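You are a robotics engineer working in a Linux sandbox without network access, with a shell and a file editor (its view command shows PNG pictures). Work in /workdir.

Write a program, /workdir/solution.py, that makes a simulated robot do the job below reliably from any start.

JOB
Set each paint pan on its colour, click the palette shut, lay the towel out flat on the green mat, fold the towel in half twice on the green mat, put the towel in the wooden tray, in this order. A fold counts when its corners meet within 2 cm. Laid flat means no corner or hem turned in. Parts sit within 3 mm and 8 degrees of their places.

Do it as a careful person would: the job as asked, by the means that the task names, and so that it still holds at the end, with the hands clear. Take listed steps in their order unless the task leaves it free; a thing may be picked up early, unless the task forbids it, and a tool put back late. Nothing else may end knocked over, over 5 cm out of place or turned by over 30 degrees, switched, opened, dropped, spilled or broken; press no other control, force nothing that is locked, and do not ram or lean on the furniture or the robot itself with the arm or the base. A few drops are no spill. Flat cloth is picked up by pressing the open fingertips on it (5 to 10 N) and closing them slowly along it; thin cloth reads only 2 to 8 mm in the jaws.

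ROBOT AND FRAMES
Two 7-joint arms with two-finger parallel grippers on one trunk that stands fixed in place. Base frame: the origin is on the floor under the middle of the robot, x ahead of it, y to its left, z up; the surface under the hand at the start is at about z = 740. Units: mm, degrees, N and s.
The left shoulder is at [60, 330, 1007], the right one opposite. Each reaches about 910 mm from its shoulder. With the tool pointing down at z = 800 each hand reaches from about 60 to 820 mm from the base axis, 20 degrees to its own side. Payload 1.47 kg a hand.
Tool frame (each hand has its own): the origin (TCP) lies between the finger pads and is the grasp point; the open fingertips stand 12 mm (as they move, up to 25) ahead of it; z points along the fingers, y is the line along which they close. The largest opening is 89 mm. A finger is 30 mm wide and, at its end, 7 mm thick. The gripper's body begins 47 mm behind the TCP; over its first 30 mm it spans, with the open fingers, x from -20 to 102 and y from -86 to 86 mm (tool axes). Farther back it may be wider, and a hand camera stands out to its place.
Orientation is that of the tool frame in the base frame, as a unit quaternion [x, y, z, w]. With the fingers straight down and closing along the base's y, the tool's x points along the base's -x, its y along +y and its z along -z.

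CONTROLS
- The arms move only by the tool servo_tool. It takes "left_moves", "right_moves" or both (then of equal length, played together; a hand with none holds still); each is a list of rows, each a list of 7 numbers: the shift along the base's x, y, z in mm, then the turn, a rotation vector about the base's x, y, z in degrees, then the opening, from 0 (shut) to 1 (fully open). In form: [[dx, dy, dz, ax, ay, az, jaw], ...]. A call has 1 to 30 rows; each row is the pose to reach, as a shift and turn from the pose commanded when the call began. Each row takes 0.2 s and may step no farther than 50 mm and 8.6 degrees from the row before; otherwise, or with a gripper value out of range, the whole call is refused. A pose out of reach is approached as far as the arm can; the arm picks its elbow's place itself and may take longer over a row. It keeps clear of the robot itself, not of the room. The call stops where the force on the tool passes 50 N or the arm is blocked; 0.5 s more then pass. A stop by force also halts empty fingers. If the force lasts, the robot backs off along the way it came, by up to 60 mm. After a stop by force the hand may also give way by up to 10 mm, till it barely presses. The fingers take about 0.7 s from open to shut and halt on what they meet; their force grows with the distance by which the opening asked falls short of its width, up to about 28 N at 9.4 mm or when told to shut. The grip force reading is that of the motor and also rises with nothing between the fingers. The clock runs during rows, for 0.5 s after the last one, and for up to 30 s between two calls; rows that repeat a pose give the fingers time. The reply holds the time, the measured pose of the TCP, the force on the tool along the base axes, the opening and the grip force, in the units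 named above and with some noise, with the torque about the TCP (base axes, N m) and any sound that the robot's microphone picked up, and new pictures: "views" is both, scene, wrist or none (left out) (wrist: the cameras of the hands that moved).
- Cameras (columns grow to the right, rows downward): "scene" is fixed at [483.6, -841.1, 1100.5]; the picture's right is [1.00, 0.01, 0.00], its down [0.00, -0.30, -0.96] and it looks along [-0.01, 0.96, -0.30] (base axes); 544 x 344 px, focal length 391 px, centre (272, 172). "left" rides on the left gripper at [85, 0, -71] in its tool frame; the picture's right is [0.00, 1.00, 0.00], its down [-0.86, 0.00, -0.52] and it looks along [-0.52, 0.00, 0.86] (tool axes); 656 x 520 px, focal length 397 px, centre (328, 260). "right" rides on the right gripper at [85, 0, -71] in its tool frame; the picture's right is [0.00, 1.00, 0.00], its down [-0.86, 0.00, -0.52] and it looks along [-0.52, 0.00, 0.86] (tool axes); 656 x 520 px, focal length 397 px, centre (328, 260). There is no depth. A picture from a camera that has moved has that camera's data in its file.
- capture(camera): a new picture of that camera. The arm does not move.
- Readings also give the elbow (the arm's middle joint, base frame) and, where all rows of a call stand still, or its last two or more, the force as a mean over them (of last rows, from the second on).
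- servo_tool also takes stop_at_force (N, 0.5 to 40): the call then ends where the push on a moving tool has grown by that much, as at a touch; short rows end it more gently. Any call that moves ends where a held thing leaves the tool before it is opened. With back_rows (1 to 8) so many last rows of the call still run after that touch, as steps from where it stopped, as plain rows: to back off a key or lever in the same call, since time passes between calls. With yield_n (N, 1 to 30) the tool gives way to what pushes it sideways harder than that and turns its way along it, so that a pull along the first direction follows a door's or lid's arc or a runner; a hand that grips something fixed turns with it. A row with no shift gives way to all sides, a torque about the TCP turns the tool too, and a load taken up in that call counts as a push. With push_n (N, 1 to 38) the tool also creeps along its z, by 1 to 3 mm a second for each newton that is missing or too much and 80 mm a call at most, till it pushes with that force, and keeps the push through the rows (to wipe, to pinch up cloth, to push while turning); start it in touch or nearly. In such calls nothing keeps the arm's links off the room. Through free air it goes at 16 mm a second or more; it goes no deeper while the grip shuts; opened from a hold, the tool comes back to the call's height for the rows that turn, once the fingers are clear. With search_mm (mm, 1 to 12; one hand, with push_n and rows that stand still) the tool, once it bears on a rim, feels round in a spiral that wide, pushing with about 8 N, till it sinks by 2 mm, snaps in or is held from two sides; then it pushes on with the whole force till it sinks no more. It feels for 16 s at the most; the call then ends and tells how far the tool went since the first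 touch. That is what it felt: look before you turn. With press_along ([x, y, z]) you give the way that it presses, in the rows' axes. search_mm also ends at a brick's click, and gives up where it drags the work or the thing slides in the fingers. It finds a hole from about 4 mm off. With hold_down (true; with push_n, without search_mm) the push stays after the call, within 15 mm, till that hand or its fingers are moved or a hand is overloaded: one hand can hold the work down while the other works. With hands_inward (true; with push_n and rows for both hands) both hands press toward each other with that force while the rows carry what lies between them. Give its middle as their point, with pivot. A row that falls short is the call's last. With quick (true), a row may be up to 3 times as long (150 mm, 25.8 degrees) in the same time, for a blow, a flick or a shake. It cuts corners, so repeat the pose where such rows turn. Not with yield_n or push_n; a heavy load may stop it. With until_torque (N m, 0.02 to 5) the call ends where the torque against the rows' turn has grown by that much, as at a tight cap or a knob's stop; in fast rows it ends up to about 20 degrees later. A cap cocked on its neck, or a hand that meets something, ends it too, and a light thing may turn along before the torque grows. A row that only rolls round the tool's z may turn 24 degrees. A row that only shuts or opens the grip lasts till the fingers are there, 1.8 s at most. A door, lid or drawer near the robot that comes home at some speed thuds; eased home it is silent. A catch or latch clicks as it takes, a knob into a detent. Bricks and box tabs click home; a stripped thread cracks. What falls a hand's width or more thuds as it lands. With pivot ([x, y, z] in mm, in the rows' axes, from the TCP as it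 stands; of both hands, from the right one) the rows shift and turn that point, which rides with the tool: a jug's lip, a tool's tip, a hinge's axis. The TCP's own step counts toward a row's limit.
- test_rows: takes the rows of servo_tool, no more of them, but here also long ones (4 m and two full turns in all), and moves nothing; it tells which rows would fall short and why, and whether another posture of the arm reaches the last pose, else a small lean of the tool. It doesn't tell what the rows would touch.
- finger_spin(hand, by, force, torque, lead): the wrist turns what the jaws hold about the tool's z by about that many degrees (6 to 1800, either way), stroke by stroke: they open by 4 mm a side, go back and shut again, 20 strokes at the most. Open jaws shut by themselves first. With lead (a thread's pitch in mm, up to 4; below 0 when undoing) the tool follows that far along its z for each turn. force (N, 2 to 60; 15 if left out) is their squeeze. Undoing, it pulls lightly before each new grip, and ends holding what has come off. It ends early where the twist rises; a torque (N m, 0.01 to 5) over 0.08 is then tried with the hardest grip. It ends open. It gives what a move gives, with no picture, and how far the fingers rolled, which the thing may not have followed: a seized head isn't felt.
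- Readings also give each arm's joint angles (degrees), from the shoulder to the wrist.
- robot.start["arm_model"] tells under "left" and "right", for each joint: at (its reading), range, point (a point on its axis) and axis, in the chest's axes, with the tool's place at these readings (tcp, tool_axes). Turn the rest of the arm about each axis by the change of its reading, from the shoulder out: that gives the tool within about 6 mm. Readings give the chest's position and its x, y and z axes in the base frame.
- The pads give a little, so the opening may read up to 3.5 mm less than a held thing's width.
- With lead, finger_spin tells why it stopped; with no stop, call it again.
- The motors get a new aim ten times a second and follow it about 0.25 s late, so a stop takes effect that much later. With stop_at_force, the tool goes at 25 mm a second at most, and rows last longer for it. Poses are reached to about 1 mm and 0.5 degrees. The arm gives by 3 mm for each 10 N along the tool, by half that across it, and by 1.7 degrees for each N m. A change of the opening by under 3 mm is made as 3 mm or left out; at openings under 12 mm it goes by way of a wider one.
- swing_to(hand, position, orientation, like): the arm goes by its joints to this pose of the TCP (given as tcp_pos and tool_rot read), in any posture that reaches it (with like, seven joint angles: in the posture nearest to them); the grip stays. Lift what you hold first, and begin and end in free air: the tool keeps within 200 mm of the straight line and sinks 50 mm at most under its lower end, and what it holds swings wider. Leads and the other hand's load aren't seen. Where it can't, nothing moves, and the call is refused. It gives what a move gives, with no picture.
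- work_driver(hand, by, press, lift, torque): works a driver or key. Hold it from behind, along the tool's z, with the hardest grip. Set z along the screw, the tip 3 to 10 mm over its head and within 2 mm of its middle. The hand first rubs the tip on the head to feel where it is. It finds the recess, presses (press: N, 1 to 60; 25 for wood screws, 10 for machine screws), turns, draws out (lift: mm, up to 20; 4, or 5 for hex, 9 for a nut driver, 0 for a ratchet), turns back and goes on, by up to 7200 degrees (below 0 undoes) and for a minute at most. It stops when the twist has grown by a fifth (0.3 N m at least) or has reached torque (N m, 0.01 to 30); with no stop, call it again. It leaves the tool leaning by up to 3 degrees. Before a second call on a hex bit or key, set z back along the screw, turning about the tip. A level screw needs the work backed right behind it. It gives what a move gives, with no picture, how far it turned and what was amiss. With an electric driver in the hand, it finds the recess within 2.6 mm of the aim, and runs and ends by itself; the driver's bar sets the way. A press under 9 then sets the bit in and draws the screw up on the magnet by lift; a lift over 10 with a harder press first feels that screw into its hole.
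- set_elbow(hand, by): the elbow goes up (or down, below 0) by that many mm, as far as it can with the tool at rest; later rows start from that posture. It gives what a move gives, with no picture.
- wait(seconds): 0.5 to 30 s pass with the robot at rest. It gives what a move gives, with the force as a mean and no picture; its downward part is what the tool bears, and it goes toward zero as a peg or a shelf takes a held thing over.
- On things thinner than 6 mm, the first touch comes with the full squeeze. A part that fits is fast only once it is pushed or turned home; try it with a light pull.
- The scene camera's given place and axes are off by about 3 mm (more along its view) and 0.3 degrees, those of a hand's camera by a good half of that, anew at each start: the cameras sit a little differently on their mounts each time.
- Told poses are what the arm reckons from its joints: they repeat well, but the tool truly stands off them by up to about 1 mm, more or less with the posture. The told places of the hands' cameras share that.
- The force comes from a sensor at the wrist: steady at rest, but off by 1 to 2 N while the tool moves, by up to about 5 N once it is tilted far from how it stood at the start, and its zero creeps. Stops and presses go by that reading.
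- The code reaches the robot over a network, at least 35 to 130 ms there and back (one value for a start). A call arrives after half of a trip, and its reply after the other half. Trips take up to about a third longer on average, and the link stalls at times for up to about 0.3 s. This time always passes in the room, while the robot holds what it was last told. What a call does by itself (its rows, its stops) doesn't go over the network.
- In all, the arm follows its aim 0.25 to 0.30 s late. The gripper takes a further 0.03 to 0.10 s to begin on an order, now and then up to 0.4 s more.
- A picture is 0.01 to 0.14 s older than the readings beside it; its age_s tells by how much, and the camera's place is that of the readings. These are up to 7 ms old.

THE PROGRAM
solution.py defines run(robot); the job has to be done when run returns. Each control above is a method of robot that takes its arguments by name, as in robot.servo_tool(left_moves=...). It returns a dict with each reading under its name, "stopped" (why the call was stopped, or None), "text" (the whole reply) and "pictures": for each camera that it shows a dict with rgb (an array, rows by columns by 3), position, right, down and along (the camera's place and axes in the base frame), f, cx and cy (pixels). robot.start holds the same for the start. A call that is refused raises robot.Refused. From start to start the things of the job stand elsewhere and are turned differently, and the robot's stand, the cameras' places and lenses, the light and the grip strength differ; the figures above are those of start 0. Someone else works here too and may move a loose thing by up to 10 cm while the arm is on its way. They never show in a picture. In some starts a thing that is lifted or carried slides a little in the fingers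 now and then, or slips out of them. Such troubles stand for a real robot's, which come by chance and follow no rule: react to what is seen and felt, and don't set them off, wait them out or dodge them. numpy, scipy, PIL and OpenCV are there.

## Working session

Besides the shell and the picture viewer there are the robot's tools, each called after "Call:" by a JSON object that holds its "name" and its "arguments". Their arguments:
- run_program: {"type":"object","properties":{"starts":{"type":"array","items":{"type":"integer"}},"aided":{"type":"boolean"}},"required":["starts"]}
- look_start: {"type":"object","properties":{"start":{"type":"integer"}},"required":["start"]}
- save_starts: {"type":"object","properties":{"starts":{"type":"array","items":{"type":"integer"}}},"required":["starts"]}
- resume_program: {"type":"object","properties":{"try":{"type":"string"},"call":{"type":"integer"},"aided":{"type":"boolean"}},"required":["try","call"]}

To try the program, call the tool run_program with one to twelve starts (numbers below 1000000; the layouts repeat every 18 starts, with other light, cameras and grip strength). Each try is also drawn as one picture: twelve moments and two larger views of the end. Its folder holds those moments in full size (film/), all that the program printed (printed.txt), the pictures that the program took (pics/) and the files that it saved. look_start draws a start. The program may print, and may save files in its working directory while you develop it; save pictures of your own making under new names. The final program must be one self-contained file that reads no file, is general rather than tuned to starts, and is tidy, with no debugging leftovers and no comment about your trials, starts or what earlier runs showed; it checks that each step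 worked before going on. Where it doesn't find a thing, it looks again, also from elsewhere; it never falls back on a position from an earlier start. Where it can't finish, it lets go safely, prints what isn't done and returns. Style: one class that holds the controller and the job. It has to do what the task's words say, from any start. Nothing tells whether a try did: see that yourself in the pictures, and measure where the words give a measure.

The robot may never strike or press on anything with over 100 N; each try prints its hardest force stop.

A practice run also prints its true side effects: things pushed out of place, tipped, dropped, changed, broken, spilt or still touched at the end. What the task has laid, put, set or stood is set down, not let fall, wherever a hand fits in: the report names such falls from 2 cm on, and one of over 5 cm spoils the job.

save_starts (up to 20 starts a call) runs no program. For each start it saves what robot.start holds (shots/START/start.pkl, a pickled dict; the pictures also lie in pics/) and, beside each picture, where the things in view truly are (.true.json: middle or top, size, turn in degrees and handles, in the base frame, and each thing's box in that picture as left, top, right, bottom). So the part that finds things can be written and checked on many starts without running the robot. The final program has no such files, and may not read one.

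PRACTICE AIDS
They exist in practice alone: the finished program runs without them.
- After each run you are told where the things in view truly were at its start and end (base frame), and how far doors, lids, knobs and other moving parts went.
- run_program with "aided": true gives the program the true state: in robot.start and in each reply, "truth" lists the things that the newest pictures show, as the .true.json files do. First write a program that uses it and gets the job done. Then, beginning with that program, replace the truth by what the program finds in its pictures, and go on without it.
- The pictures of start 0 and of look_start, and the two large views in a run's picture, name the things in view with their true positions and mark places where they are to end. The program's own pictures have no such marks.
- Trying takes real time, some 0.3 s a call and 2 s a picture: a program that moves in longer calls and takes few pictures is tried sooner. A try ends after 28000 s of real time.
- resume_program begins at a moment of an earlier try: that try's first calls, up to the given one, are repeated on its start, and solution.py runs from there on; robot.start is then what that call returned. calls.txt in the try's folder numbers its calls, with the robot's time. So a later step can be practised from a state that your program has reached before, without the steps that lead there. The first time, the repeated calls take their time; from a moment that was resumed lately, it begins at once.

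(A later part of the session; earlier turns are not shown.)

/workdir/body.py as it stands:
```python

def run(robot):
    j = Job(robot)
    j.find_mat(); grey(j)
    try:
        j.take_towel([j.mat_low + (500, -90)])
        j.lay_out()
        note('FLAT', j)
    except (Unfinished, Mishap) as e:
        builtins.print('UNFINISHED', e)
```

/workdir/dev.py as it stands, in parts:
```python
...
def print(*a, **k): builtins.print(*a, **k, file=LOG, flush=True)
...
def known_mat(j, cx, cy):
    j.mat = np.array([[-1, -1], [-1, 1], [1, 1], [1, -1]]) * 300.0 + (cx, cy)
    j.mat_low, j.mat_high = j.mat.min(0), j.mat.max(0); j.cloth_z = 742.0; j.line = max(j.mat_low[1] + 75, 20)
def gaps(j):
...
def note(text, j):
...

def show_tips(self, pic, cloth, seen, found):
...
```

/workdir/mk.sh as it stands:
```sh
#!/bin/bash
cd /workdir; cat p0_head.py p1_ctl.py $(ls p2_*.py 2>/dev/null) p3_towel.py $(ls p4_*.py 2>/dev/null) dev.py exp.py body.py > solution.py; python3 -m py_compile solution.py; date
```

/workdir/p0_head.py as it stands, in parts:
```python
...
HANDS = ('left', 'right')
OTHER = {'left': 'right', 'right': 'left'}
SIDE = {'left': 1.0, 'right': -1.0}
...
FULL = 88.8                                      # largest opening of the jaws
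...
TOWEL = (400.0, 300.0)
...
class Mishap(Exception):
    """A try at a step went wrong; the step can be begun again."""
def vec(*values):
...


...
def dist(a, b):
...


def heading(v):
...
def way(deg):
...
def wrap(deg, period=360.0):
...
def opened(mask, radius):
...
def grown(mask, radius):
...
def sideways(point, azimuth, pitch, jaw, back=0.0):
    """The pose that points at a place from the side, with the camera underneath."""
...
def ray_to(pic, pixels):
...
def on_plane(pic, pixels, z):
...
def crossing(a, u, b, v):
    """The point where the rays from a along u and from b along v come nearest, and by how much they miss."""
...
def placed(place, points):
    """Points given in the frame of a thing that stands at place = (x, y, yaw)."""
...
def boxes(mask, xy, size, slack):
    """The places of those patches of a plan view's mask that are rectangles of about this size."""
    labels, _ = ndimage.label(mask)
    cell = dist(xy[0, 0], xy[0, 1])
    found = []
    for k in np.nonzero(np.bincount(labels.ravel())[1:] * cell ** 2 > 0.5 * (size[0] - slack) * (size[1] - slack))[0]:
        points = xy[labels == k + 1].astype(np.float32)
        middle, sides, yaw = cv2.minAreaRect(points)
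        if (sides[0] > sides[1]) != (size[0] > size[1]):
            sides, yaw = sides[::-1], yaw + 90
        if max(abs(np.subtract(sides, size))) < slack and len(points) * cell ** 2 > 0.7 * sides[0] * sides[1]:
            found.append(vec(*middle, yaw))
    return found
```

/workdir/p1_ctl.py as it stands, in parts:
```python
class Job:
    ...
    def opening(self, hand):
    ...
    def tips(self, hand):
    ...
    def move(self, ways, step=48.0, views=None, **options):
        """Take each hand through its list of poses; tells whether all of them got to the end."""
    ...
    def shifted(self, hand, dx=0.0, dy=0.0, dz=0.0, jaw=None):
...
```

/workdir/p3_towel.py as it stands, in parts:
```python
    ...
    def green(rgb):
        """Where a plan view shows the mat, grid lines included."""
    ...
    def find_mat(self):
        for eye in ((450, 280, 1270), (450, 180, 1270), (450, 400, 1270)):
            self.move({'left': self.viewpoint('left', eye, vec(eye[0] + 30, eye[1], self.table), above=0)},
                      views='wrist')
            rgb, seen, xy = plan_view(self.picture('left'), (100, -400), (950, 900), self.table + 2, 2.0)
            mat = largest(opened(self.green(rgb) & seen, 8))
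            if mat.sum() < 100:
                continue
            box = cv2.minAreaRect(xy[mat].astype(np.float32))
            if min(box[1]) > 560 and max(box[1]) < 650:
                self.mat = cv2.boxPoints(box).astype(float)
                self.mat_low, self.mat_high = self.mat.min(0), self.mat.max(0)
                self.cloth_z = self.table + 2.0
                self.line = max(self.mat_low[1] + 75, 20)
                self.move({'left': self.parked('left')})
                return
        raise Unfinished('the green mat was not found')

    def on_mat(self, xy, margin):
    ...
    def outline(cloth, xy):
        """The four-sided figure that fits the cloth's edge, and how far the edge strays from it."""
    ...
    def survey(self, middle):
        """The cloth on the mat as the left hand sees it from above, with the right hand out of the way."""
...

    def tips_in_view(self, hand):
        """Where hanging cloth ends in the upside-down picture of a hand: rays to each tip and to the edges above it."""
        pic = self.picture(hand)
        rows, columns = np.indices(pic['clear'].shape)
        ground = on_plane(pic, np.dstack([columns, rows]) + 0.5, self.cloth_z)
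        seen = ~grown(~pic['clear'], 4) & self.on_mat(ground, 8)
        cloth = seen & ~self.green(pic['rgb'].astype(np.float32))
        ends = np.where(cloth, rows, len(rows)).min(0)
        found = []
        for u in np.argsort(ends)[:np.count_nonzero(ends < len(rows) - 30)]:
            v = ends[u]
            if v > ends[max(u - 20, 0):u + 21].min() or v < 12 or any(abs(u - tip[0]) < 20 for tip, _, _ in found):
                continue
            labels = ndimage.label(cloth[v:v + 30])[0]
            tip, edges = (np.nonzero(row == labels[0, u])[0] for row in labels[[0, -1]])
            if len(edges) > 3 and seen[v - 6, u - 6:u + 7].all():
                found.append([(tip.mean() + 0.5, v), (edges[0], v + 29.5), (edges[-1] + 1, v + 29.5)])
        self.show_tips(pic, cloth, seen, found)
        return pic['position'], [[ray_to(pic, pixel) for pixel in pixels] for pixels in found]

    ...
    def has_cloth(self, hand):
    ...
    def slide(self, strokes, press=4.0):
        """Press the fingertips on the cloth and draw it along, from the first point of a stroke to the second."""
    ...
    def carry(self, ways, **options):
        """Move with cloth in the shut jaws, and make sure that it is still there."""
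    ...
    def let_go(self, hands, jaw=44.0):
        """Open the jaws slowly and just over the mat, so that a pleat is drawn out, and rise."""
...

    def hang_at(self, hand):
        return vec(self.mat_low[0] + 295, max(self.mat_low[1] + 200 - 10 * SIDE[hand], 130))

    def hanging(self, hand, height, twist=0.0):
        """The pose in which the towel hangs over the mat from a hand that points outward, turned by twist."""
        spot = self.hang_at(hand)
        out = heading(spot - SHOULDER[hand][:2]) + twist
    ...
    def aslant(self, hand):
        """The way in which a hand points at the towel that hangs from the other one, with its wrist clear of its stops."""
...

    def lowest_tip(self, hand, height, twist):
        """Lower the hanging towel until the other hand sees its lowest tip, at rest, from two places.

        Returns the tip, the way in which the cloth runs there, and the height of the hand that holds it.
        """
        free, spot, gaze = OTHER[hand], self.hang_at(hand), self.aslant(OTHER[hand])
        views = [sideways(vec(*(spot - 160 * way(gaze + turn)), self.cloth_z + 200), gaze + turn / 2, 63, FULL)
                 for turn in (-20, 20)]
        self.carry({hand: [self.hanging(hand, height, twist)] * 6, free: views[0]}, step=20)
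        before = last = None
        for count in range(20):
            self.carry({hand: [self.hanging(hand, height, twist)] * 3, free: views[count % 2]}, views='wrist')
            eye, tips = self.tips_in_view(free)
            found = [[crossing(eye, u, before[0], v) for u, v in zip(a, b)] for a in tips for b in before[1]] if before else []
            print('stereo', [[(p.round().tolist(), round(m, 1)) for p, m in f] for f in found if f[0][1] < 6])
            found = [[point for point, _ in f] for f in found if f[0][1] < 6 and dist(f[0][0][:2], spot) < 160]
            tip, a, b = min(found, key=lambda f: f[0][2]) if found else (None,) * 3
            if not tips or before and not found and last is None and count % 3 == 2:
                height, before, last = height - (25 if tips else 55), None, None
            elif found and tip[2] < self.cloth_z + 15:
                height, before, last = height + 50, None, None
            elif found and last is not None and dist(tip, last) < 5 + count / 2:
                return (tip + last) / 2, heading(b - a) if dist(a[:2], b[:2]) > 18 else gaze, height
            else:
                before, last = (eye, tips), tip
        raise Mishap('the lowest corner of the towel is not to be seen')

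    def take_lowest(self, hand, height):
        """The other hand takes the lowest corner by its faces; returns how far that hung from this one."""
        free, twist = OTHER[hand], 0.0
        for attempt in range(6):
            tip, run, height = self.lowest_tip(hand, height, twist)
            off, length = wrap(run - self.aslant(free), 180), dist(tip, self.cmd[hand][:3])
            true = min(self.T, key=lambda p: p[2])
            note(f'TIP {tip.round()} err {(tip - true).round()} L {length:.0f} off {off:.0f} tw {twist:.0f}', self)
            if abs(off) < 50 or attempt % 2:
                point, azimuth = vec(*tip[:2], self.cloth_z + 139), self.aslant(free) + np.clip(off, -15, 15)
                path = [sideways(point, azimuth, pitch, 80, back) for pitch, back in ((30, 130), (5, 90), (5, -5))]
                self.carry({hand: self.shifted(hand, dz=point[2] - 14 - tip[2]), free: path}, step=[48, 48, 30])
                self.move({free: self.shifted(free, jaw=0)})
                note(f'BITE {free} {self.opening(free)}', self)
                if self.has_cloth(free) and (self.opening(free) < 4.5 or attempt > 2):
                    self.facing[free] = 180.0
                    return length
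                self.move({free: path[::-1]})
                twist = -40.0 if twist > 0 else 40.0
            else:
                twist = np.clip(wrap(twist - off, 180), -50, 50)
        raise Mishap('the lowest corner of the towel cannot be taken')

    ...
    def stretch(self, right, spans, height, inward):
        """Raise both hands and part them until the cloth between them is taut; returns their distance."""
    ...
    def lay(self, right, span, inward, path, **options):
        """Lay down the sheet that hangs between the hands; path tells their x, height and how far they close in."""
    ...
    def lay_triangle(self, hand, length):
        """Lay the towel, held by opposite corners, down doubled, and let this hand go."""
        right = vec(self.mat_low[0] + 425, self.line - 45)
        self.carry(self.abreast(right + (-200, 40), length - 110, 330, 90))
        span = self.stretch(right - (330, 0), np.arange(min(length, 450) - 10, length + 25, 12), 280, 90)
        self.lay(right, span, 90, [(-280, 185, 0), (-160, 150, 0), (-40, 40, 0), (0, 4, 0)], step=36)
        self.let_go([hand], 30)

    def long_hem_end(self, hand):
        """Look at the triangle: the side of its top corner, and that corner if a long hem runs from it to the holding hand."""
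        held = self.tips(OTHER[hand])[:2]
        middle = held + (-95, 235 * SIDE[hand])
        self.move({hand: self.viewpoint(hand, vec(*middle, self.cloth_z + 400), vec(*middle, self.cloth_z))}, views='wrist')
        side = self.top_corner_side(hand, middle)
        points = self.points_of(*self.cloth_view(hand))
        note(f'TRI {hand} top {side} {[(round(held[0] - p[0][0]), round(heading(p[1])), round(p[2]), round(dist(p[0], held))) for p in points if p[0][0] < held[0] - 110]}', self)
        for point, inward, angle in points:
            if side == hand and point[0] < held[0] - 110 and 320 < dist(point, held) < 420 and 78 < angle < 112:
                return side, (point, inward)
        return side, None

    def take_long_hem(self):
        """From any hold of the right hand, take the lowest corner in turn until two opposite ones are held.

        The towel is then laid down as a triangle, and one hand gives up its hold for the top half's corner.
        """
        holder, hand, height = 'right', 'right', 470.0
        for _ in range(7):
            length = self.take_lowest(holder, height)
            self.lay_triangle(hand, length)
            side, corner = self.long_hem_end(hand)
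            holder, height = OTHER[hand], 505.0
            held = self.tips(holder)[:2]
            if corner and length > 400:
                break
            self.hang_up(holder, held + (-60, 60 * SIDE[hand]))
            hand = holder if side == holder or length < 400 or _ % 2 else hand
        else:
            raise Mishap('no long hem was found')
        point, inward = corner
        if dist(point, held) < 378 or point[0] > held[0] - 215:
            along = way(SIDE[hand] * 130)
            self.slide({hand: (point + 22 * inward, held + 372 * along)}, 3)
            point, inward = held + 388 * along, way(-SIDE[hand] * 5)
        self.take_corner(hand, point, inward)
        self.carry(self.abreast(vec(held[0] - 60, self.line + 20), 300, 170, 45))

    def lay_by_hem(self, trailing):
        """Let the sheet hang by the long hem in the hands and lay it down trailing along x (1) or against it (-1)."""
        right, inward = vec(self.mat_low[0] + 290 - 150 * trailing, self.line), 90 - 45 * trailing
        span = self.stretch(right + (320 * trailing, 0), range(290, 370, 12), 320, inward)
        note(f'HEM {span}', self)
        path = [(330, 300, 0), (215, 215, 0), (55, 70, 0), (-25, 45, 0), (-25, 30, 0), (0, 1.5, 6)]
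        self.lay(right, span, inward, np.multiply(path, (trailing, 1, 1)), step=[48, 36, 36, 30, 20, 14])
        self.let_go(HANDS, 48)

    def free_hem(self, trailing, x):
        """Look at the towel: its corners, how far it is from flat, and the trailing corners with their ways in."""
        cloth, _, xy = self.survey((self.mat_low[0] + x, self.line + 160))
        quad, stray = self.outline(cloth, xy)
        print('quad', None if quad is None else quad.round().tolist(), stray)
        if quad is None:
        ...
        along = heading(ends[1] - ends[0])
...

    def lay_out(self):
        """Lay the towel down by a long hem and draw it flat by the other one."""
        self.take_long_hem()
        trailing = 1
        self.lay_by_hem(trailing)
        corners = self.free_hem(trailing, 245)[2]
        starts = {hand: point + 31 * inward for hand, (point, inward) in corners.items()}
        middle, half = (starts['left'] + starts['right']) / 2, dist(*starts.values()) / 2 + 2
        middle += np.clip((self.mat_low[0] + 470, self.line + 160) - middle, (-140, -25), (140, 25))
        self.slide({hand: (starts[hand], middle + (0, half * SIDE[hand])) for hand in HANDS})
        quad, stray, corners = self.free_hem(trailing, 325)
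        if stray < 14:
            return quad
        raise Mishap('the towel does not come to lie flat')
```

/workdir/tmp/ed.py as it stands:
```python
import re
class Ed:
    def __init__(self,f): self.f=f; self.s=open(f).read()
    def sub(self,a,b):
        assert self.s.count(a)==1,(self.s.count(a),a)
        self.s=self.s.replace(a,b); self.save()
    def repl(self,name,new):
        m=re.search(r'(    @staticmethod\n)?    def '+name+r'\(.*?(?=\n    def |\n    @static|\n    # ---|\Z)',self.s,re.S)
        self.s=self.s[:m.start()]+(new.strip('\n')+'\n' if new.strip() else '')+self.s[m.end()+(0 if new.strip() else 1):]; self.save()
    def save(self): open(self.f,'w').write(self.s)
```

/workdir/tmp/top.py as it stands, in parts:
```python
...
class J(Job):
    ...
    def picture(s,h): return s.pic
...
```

View /workdir/tmp/m.png

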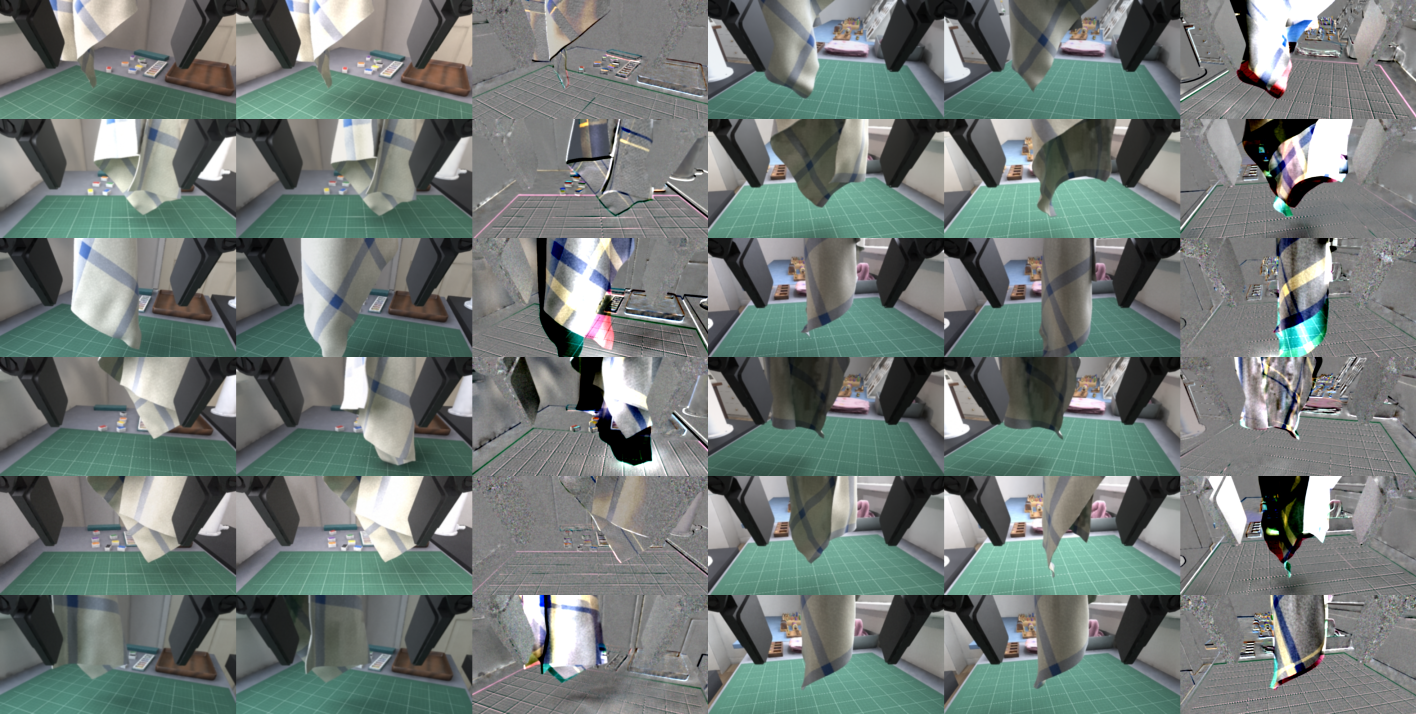

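```bash
cd /workdir && python3 - <<'E'
import sys; sys.path.insert(0,'tmp')
from ed import *
e=Ed('p3_towel.py')
e.sub("""                self.line = max(self.mat_low[1] + 75, 20)
""","""                self.line = max(self.mat_low[1] + 85, 20)
                self.near, self.far = max(self.mat_low[0] + 70, 312), min(self.mat_high[0] - 70, 705)
""")
e.repl('tips_in_view','''
    def tips_in_view(self, hand):
        """Where hanging cloth ends, against the mat, in the upside-down picture of a hand: the eye and a ray to each tip."""
        pic = self.picture(hand)
        rows, columns = np.indices(pic['clear'].shape)
        ground = on_plane(pic, np.dstack([columns, rows]) + 0.5, self.cloth_z)
        seen = ~grown(~pic['clear'], 4) & self.on_mat(ground, 12)
        cloth = seen & ~self.green(pic['rgb'].astype(np.float32))
        ends = np.where(cloth, rows, len(rows)).min(0)
        found = []
        for u in np.argsort(ends)[:np.count_nonzero(ends < len(rows) - 10)]:
            v = ends[u]
            if (v == ends[max(u - 20, 0):u + 21].min() and v > 6 and all(abs(u - tip[0]) > 20 for tip in found)
                    and seen[v - 6:v + 9, u].all() and cloth[v + 8, max(u - 15, 0):u + 16].any()):
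                labels = ndimage.label(cloth[v])[0]
                found.append((np.nonzero(labels == labels[u])[0].mean() + 0.5, v))
        self.show_tips(pic, cloth, seen, [found])
        return pic['position'], [ray_to(pic, pixel) for pixel in found]
''')
e.repl('hang_at','''
    def hang_at(self, hand):
        """Where the towel hangs from a hand, so that the other one sees it against the mat."""
        edge = self.mat_low[1]
        return vec(self.mat_low[0] + 295, max(edge + 190, 130) if hand == 'left' else np.clip(300, edge + 220, edge + 330))
''')
e.repl('lowest_tip','''
    def lowest_tip(self, hand, height, twist):
        """Lower the hanging towel until the other hand sees its lowest tip, at rest and just over the mat, from two places."""
        free, spot, gaze = OTHER[hand], self.hang_at(hand), self.aslant(OTHER[hand])
        views = [sideways(vec(*(spot - 185 * way(gaze + turn)), self.cloth_z + 135), gaze + turn / 2, 50, FULL)
                 for turn in (-20, 20)]
        self.carry({hand: [self.hanging(hand, height, twist)] * 6, free: views[0]}, step=20)
        before, last = (None, []), None
        for count in range(24):
            self.carry({hand: [self.hanging(hand, height, twist)] * 3, free: views[count % 2]}, views='wrist')
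            eye, rays = self.tips_in_view(free)
            eye = eye - (0, 0, height)
            found = [crossing(eye, u, before[0], v) for u in rays for v in before[1]]
            print('stereo', height, [((p + (0, 0, height)).round().tolist(), round(m, 1)) for p, m in found if m < 9])
            found = [point for point, miss in found if miss < 5 and dist(point[:2], spot) < 160]
            tip = min(found, key=lambda point: point[2]) if found else None
            if found:
                clear = tip[2] + height - self.cloth_z
                if clear > 10 and clear < 38 and last is not None and dist(tip, last) < 5 + count / 2:
                    return (tip + last) / 2 + (0, 0, height)
                height += 30 if clear <= 10 else -min(clear - 24, 30) if clear >= 38 else 0
            elif not rays or count % 4 == 3:
                height -= 30
            before, last = (eye, rays), tip
        raise Mishap('the lowest corner of the towel is not to be seen')
''')
e.repl('take_lowest','''
    def take_lowest(self, hand, height):
        """The other hand takes the lowest corner by its faces; returns how far that hung from this one."""
        free = OTHER[hand]
        for twist in (0, 40, -40, 0):
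            tip = self.lowest_tip(hand, height, twist)
            length, height = dist(tip, self.cmd[hand][:3]), self.tips(hand)[2] - self.cloth_z + 20
            true = min(self.T, key=lambda p: p[2])
            note(f'TIP {tip.round()} err {(tip - true).round()} L {length:.0f} tw {twist:.0f}', self)
            point = vec(*tip[:2], self.cloth_z + 139)
            path = [sideways(point, self.aslant(free), pitch, 80, back) for pitch, back in ((30, 130), (5, 90), (5, -5))]
            self.carry({hand: self.shifted(hand, dz=point[2] - 14 - tip[2]), free: path}, step=[48, 48, 30])
            self.move({free: self.shifted(free, jaw=0)})
            note(f'BITE {free} {self.opening(free)}', self)
            if self.has_cloth(free) and self.opening(free) < 6:
                self.facing[free] = 180.0
                return length
            self.move({free: path[::-1]})
        raise Mishap('the lowest corner of the towel cannot be taken')
''')
e.sub("""            if side == hand and point[0] < held[0] - 110 and 320 < dist(point, held) < 420 and 78 < angle < 112:
""","""            askew = wrap(heading(held - point) - heading(inward) + 45 * SIDE[hand])
            if side == hand and point[0] < held[0] - 110 and 320 < dist(point, held) < 420 and angle < 112 and abs(askew) < 22:
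""")
e.sub("""        holder, hand, height = 'right', 'right', 470.0
        for _ in range(7):
            length = self.take_lowest(holder, height)
            self.lay_triangle(hand, length)
""","""        holder, side, height = 'right', 'right', 460.0
        for turn in range(7):
            length = self.take_lowest(holder, height)
            hand = side if length > 440 and turn % 3 else holder
            self.lay_triangle(hand, length)
""")
e.sub("holder, height = OTHER[hand], 505.0","holder, height = OTHER[hand], 495.0")
e.sub("if corner and length > 400:","if corner:")
e.sub("""            hand = holder if side == holder or length < 400 or _ % 2 else hand
""","")
e.sub("right = vec(self.mat_low[0] + 425, self.line - 45)","right = vec(self.mat_low[0] + 425, self.line - 50)")
e.repl('lay_by_hem','''
    def lay_by_hem(self):
        """Let the sheet hang by the long hem in the hands and lay it down, trailing away from the robot."""
        right = vec(self.near + 25, self.line)
        span = self.stretch(right + (320, 0), range(290, 370, 12), 320, 45)
        note(f'HEM {span}', self)
        path = [(330, 300, 0), (215, 215, 0), (55, 70, 0), (-25, 45, 0), (-25, 30, 0), (0, 1.5, 6)]
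        self.lay(right, span, 45, path, step=[48, 36, 36, 30, 20, 14])
        self.let_go(HANDS, 48)
''')
e.repl('free_hem','''
    def smooth(self, cloth, xy, forward):
        """Draw the towel along by a long hem, and a little away from any gap in its outline; returns its new middle.

        What trails is pulled straight by the mat, and a hem that is tucked under rolls out.
        """
        middle, sides, yaw = box = cv2.minAreaRect(xy[cloth].astype(np.float32))
        if not 330 < max(sides) < 440 or min(sides) < 150 or abs(wrap(yaw + 90 * (sides[0] > sides[1]), 180)) > 30:
            raise Mishap('the towel does not lie open')
        local = placed(vec(0, 0, -wrap(yaw, 90)), xy - middle)
        inner = ndimage.distance_transform_edt(cloth) > 21
        starts = {hand: xy[inner][np.argmax(local[inner] @ (forward, SIDE[hand]))] for hand in HANDS}
        gap = opened((abs(local) < np.sort(sides) / 2).all(-1) & ~cloth, 4)
        aside = -local[gap][:, 1].sum() / (gap.sum() + 300) / 3
        if max(sides) < TOWEL[0] - 20:
            aside = -70 * np.sign(middle[1] - self.line - 170)
        y = np.clip((starts['left'] + starts['right'])[1] / 2 + aside, self.line + 135, self.line + 205)
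        end, half = vec(self.far if forward > 0 else self.near, y), dist(*starts.values()) / 2 + 2
        print('smooth', starts, end, aside, gap.sum())
        self.slide({hand: (starts[hand], end + (0, half * SIDE[hand])) for hand in HANDS})
        return end - (125 * forward, 0)
''')
e.repl('lay_out','''
    def lay_out(self):
        """Lay the towel down by a long hem and draw it to and fro until it is flat; returns its corners."""
        self.take_long_hem()
        self.lay_by_hem()
        middle = vec(self.near + 140, self.line + 165)
        for count in range(7):
            cloth, _, xy = self.survey(middle)
            quad, stray = self.outline(cloth, xy)
            if quad is None:
                raise Mishap('the towel is not on the mat')
            sides = np.linalg.norm(quad - np.roll(quad, 1, 0), axis=1)
            note(f'sides {sides.round()} {stray:.0f}', self)
            if stray < 8 + count / 2 and abs(sides - np.tile(TOWEL, 2) + 5).max() < 11 + count / 2:
                return quad
            if count < 6:
                middle = self.smooth(cloth, xy, (-1) ** count)
        raise Mishap('the towel does not come to lie flat')
''')
e.sub("middle, sides, yaw = box = cv2","middle, sides, yaw = cv2")
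e=Ed('dev.py'); e.sub("j.line = max(j.mat_low[1] + 75, 20)","j.line = max(j.mat_low[1] + 85, 20); j.near, j.far = max(j.mat_low[0] + 70, 312), min(j.mat_high[0] - 70, 705)")
open('body.py','w').write('''
def run(robot):
    j = Job(robot)
    known_mat(j, 490, 305)
    for h in HANDS: j.cmd[h][6] = 48
    j.take_long_hem = j.lay_by_hem = lambda: None
    try:
        j.lay_out()
        note('FLAT', j)
    except (Unfinished, Mishap) as e:
        builtins.print('UNFINISHED', e)
''')
E
./mk.sh; grep '^\[9[2-6] ' runs/064_start4/log.txt | cut -c1-110; sed -n '88,100p' runs/064_start4/calls.txt | cut -c1-120
```

```text
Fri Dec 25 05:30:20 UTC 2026
[92 servo t=205.7 +1.3 real 6] l 653.9 430.9 1086.6 135 -0 -0.1 2.2 F[-0.2,-0.7,-0.1] g23 q[15,35,-45,56,24,96
[93 servo t=209.9 +4.2 real 23] l 336.1 422.1 771.2 135.1 0.1 -0.1 2.2 F[-2.5,-1.0,9.5] g24 q[33,-13,-58,164,-
[94 servo t=213.6 +3.7 real 15] l 333.7 421.8 837.3 135.1 0.1 0.1 47.5 F[-0.2,0.2,0.9] g0 q[24,-31,-47,161,-32
[95 servo t=217.6 +4.0 real 6] l 338.3 240.5 1109.5 -0.1 28.2 0.1 86.8 F[0.5,0.4,0.0] g0 q[63,-63,-17,143,-38,
[96 servo t=221.4 +3.8 real 5] l 443.7 458 767.4 -5.8 0 0.2 13 F[-0.1,0.3,0.2] g0 q[80,-58,-98,136,-72,62,24] 
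88 200.8 s servo_tool
89 202.0 s servo_tool
90 203.2 s servo_tool
91 204.4 s servo_tool
92 205.7 s servo_tool
93 209.9 s servo_tool
94 213.6 s servo_tool
95 217.6 s servo_tool
96 221.4 s servo_tool
97 225.2 s servo_tool
98 228.2 s servo_tool
```

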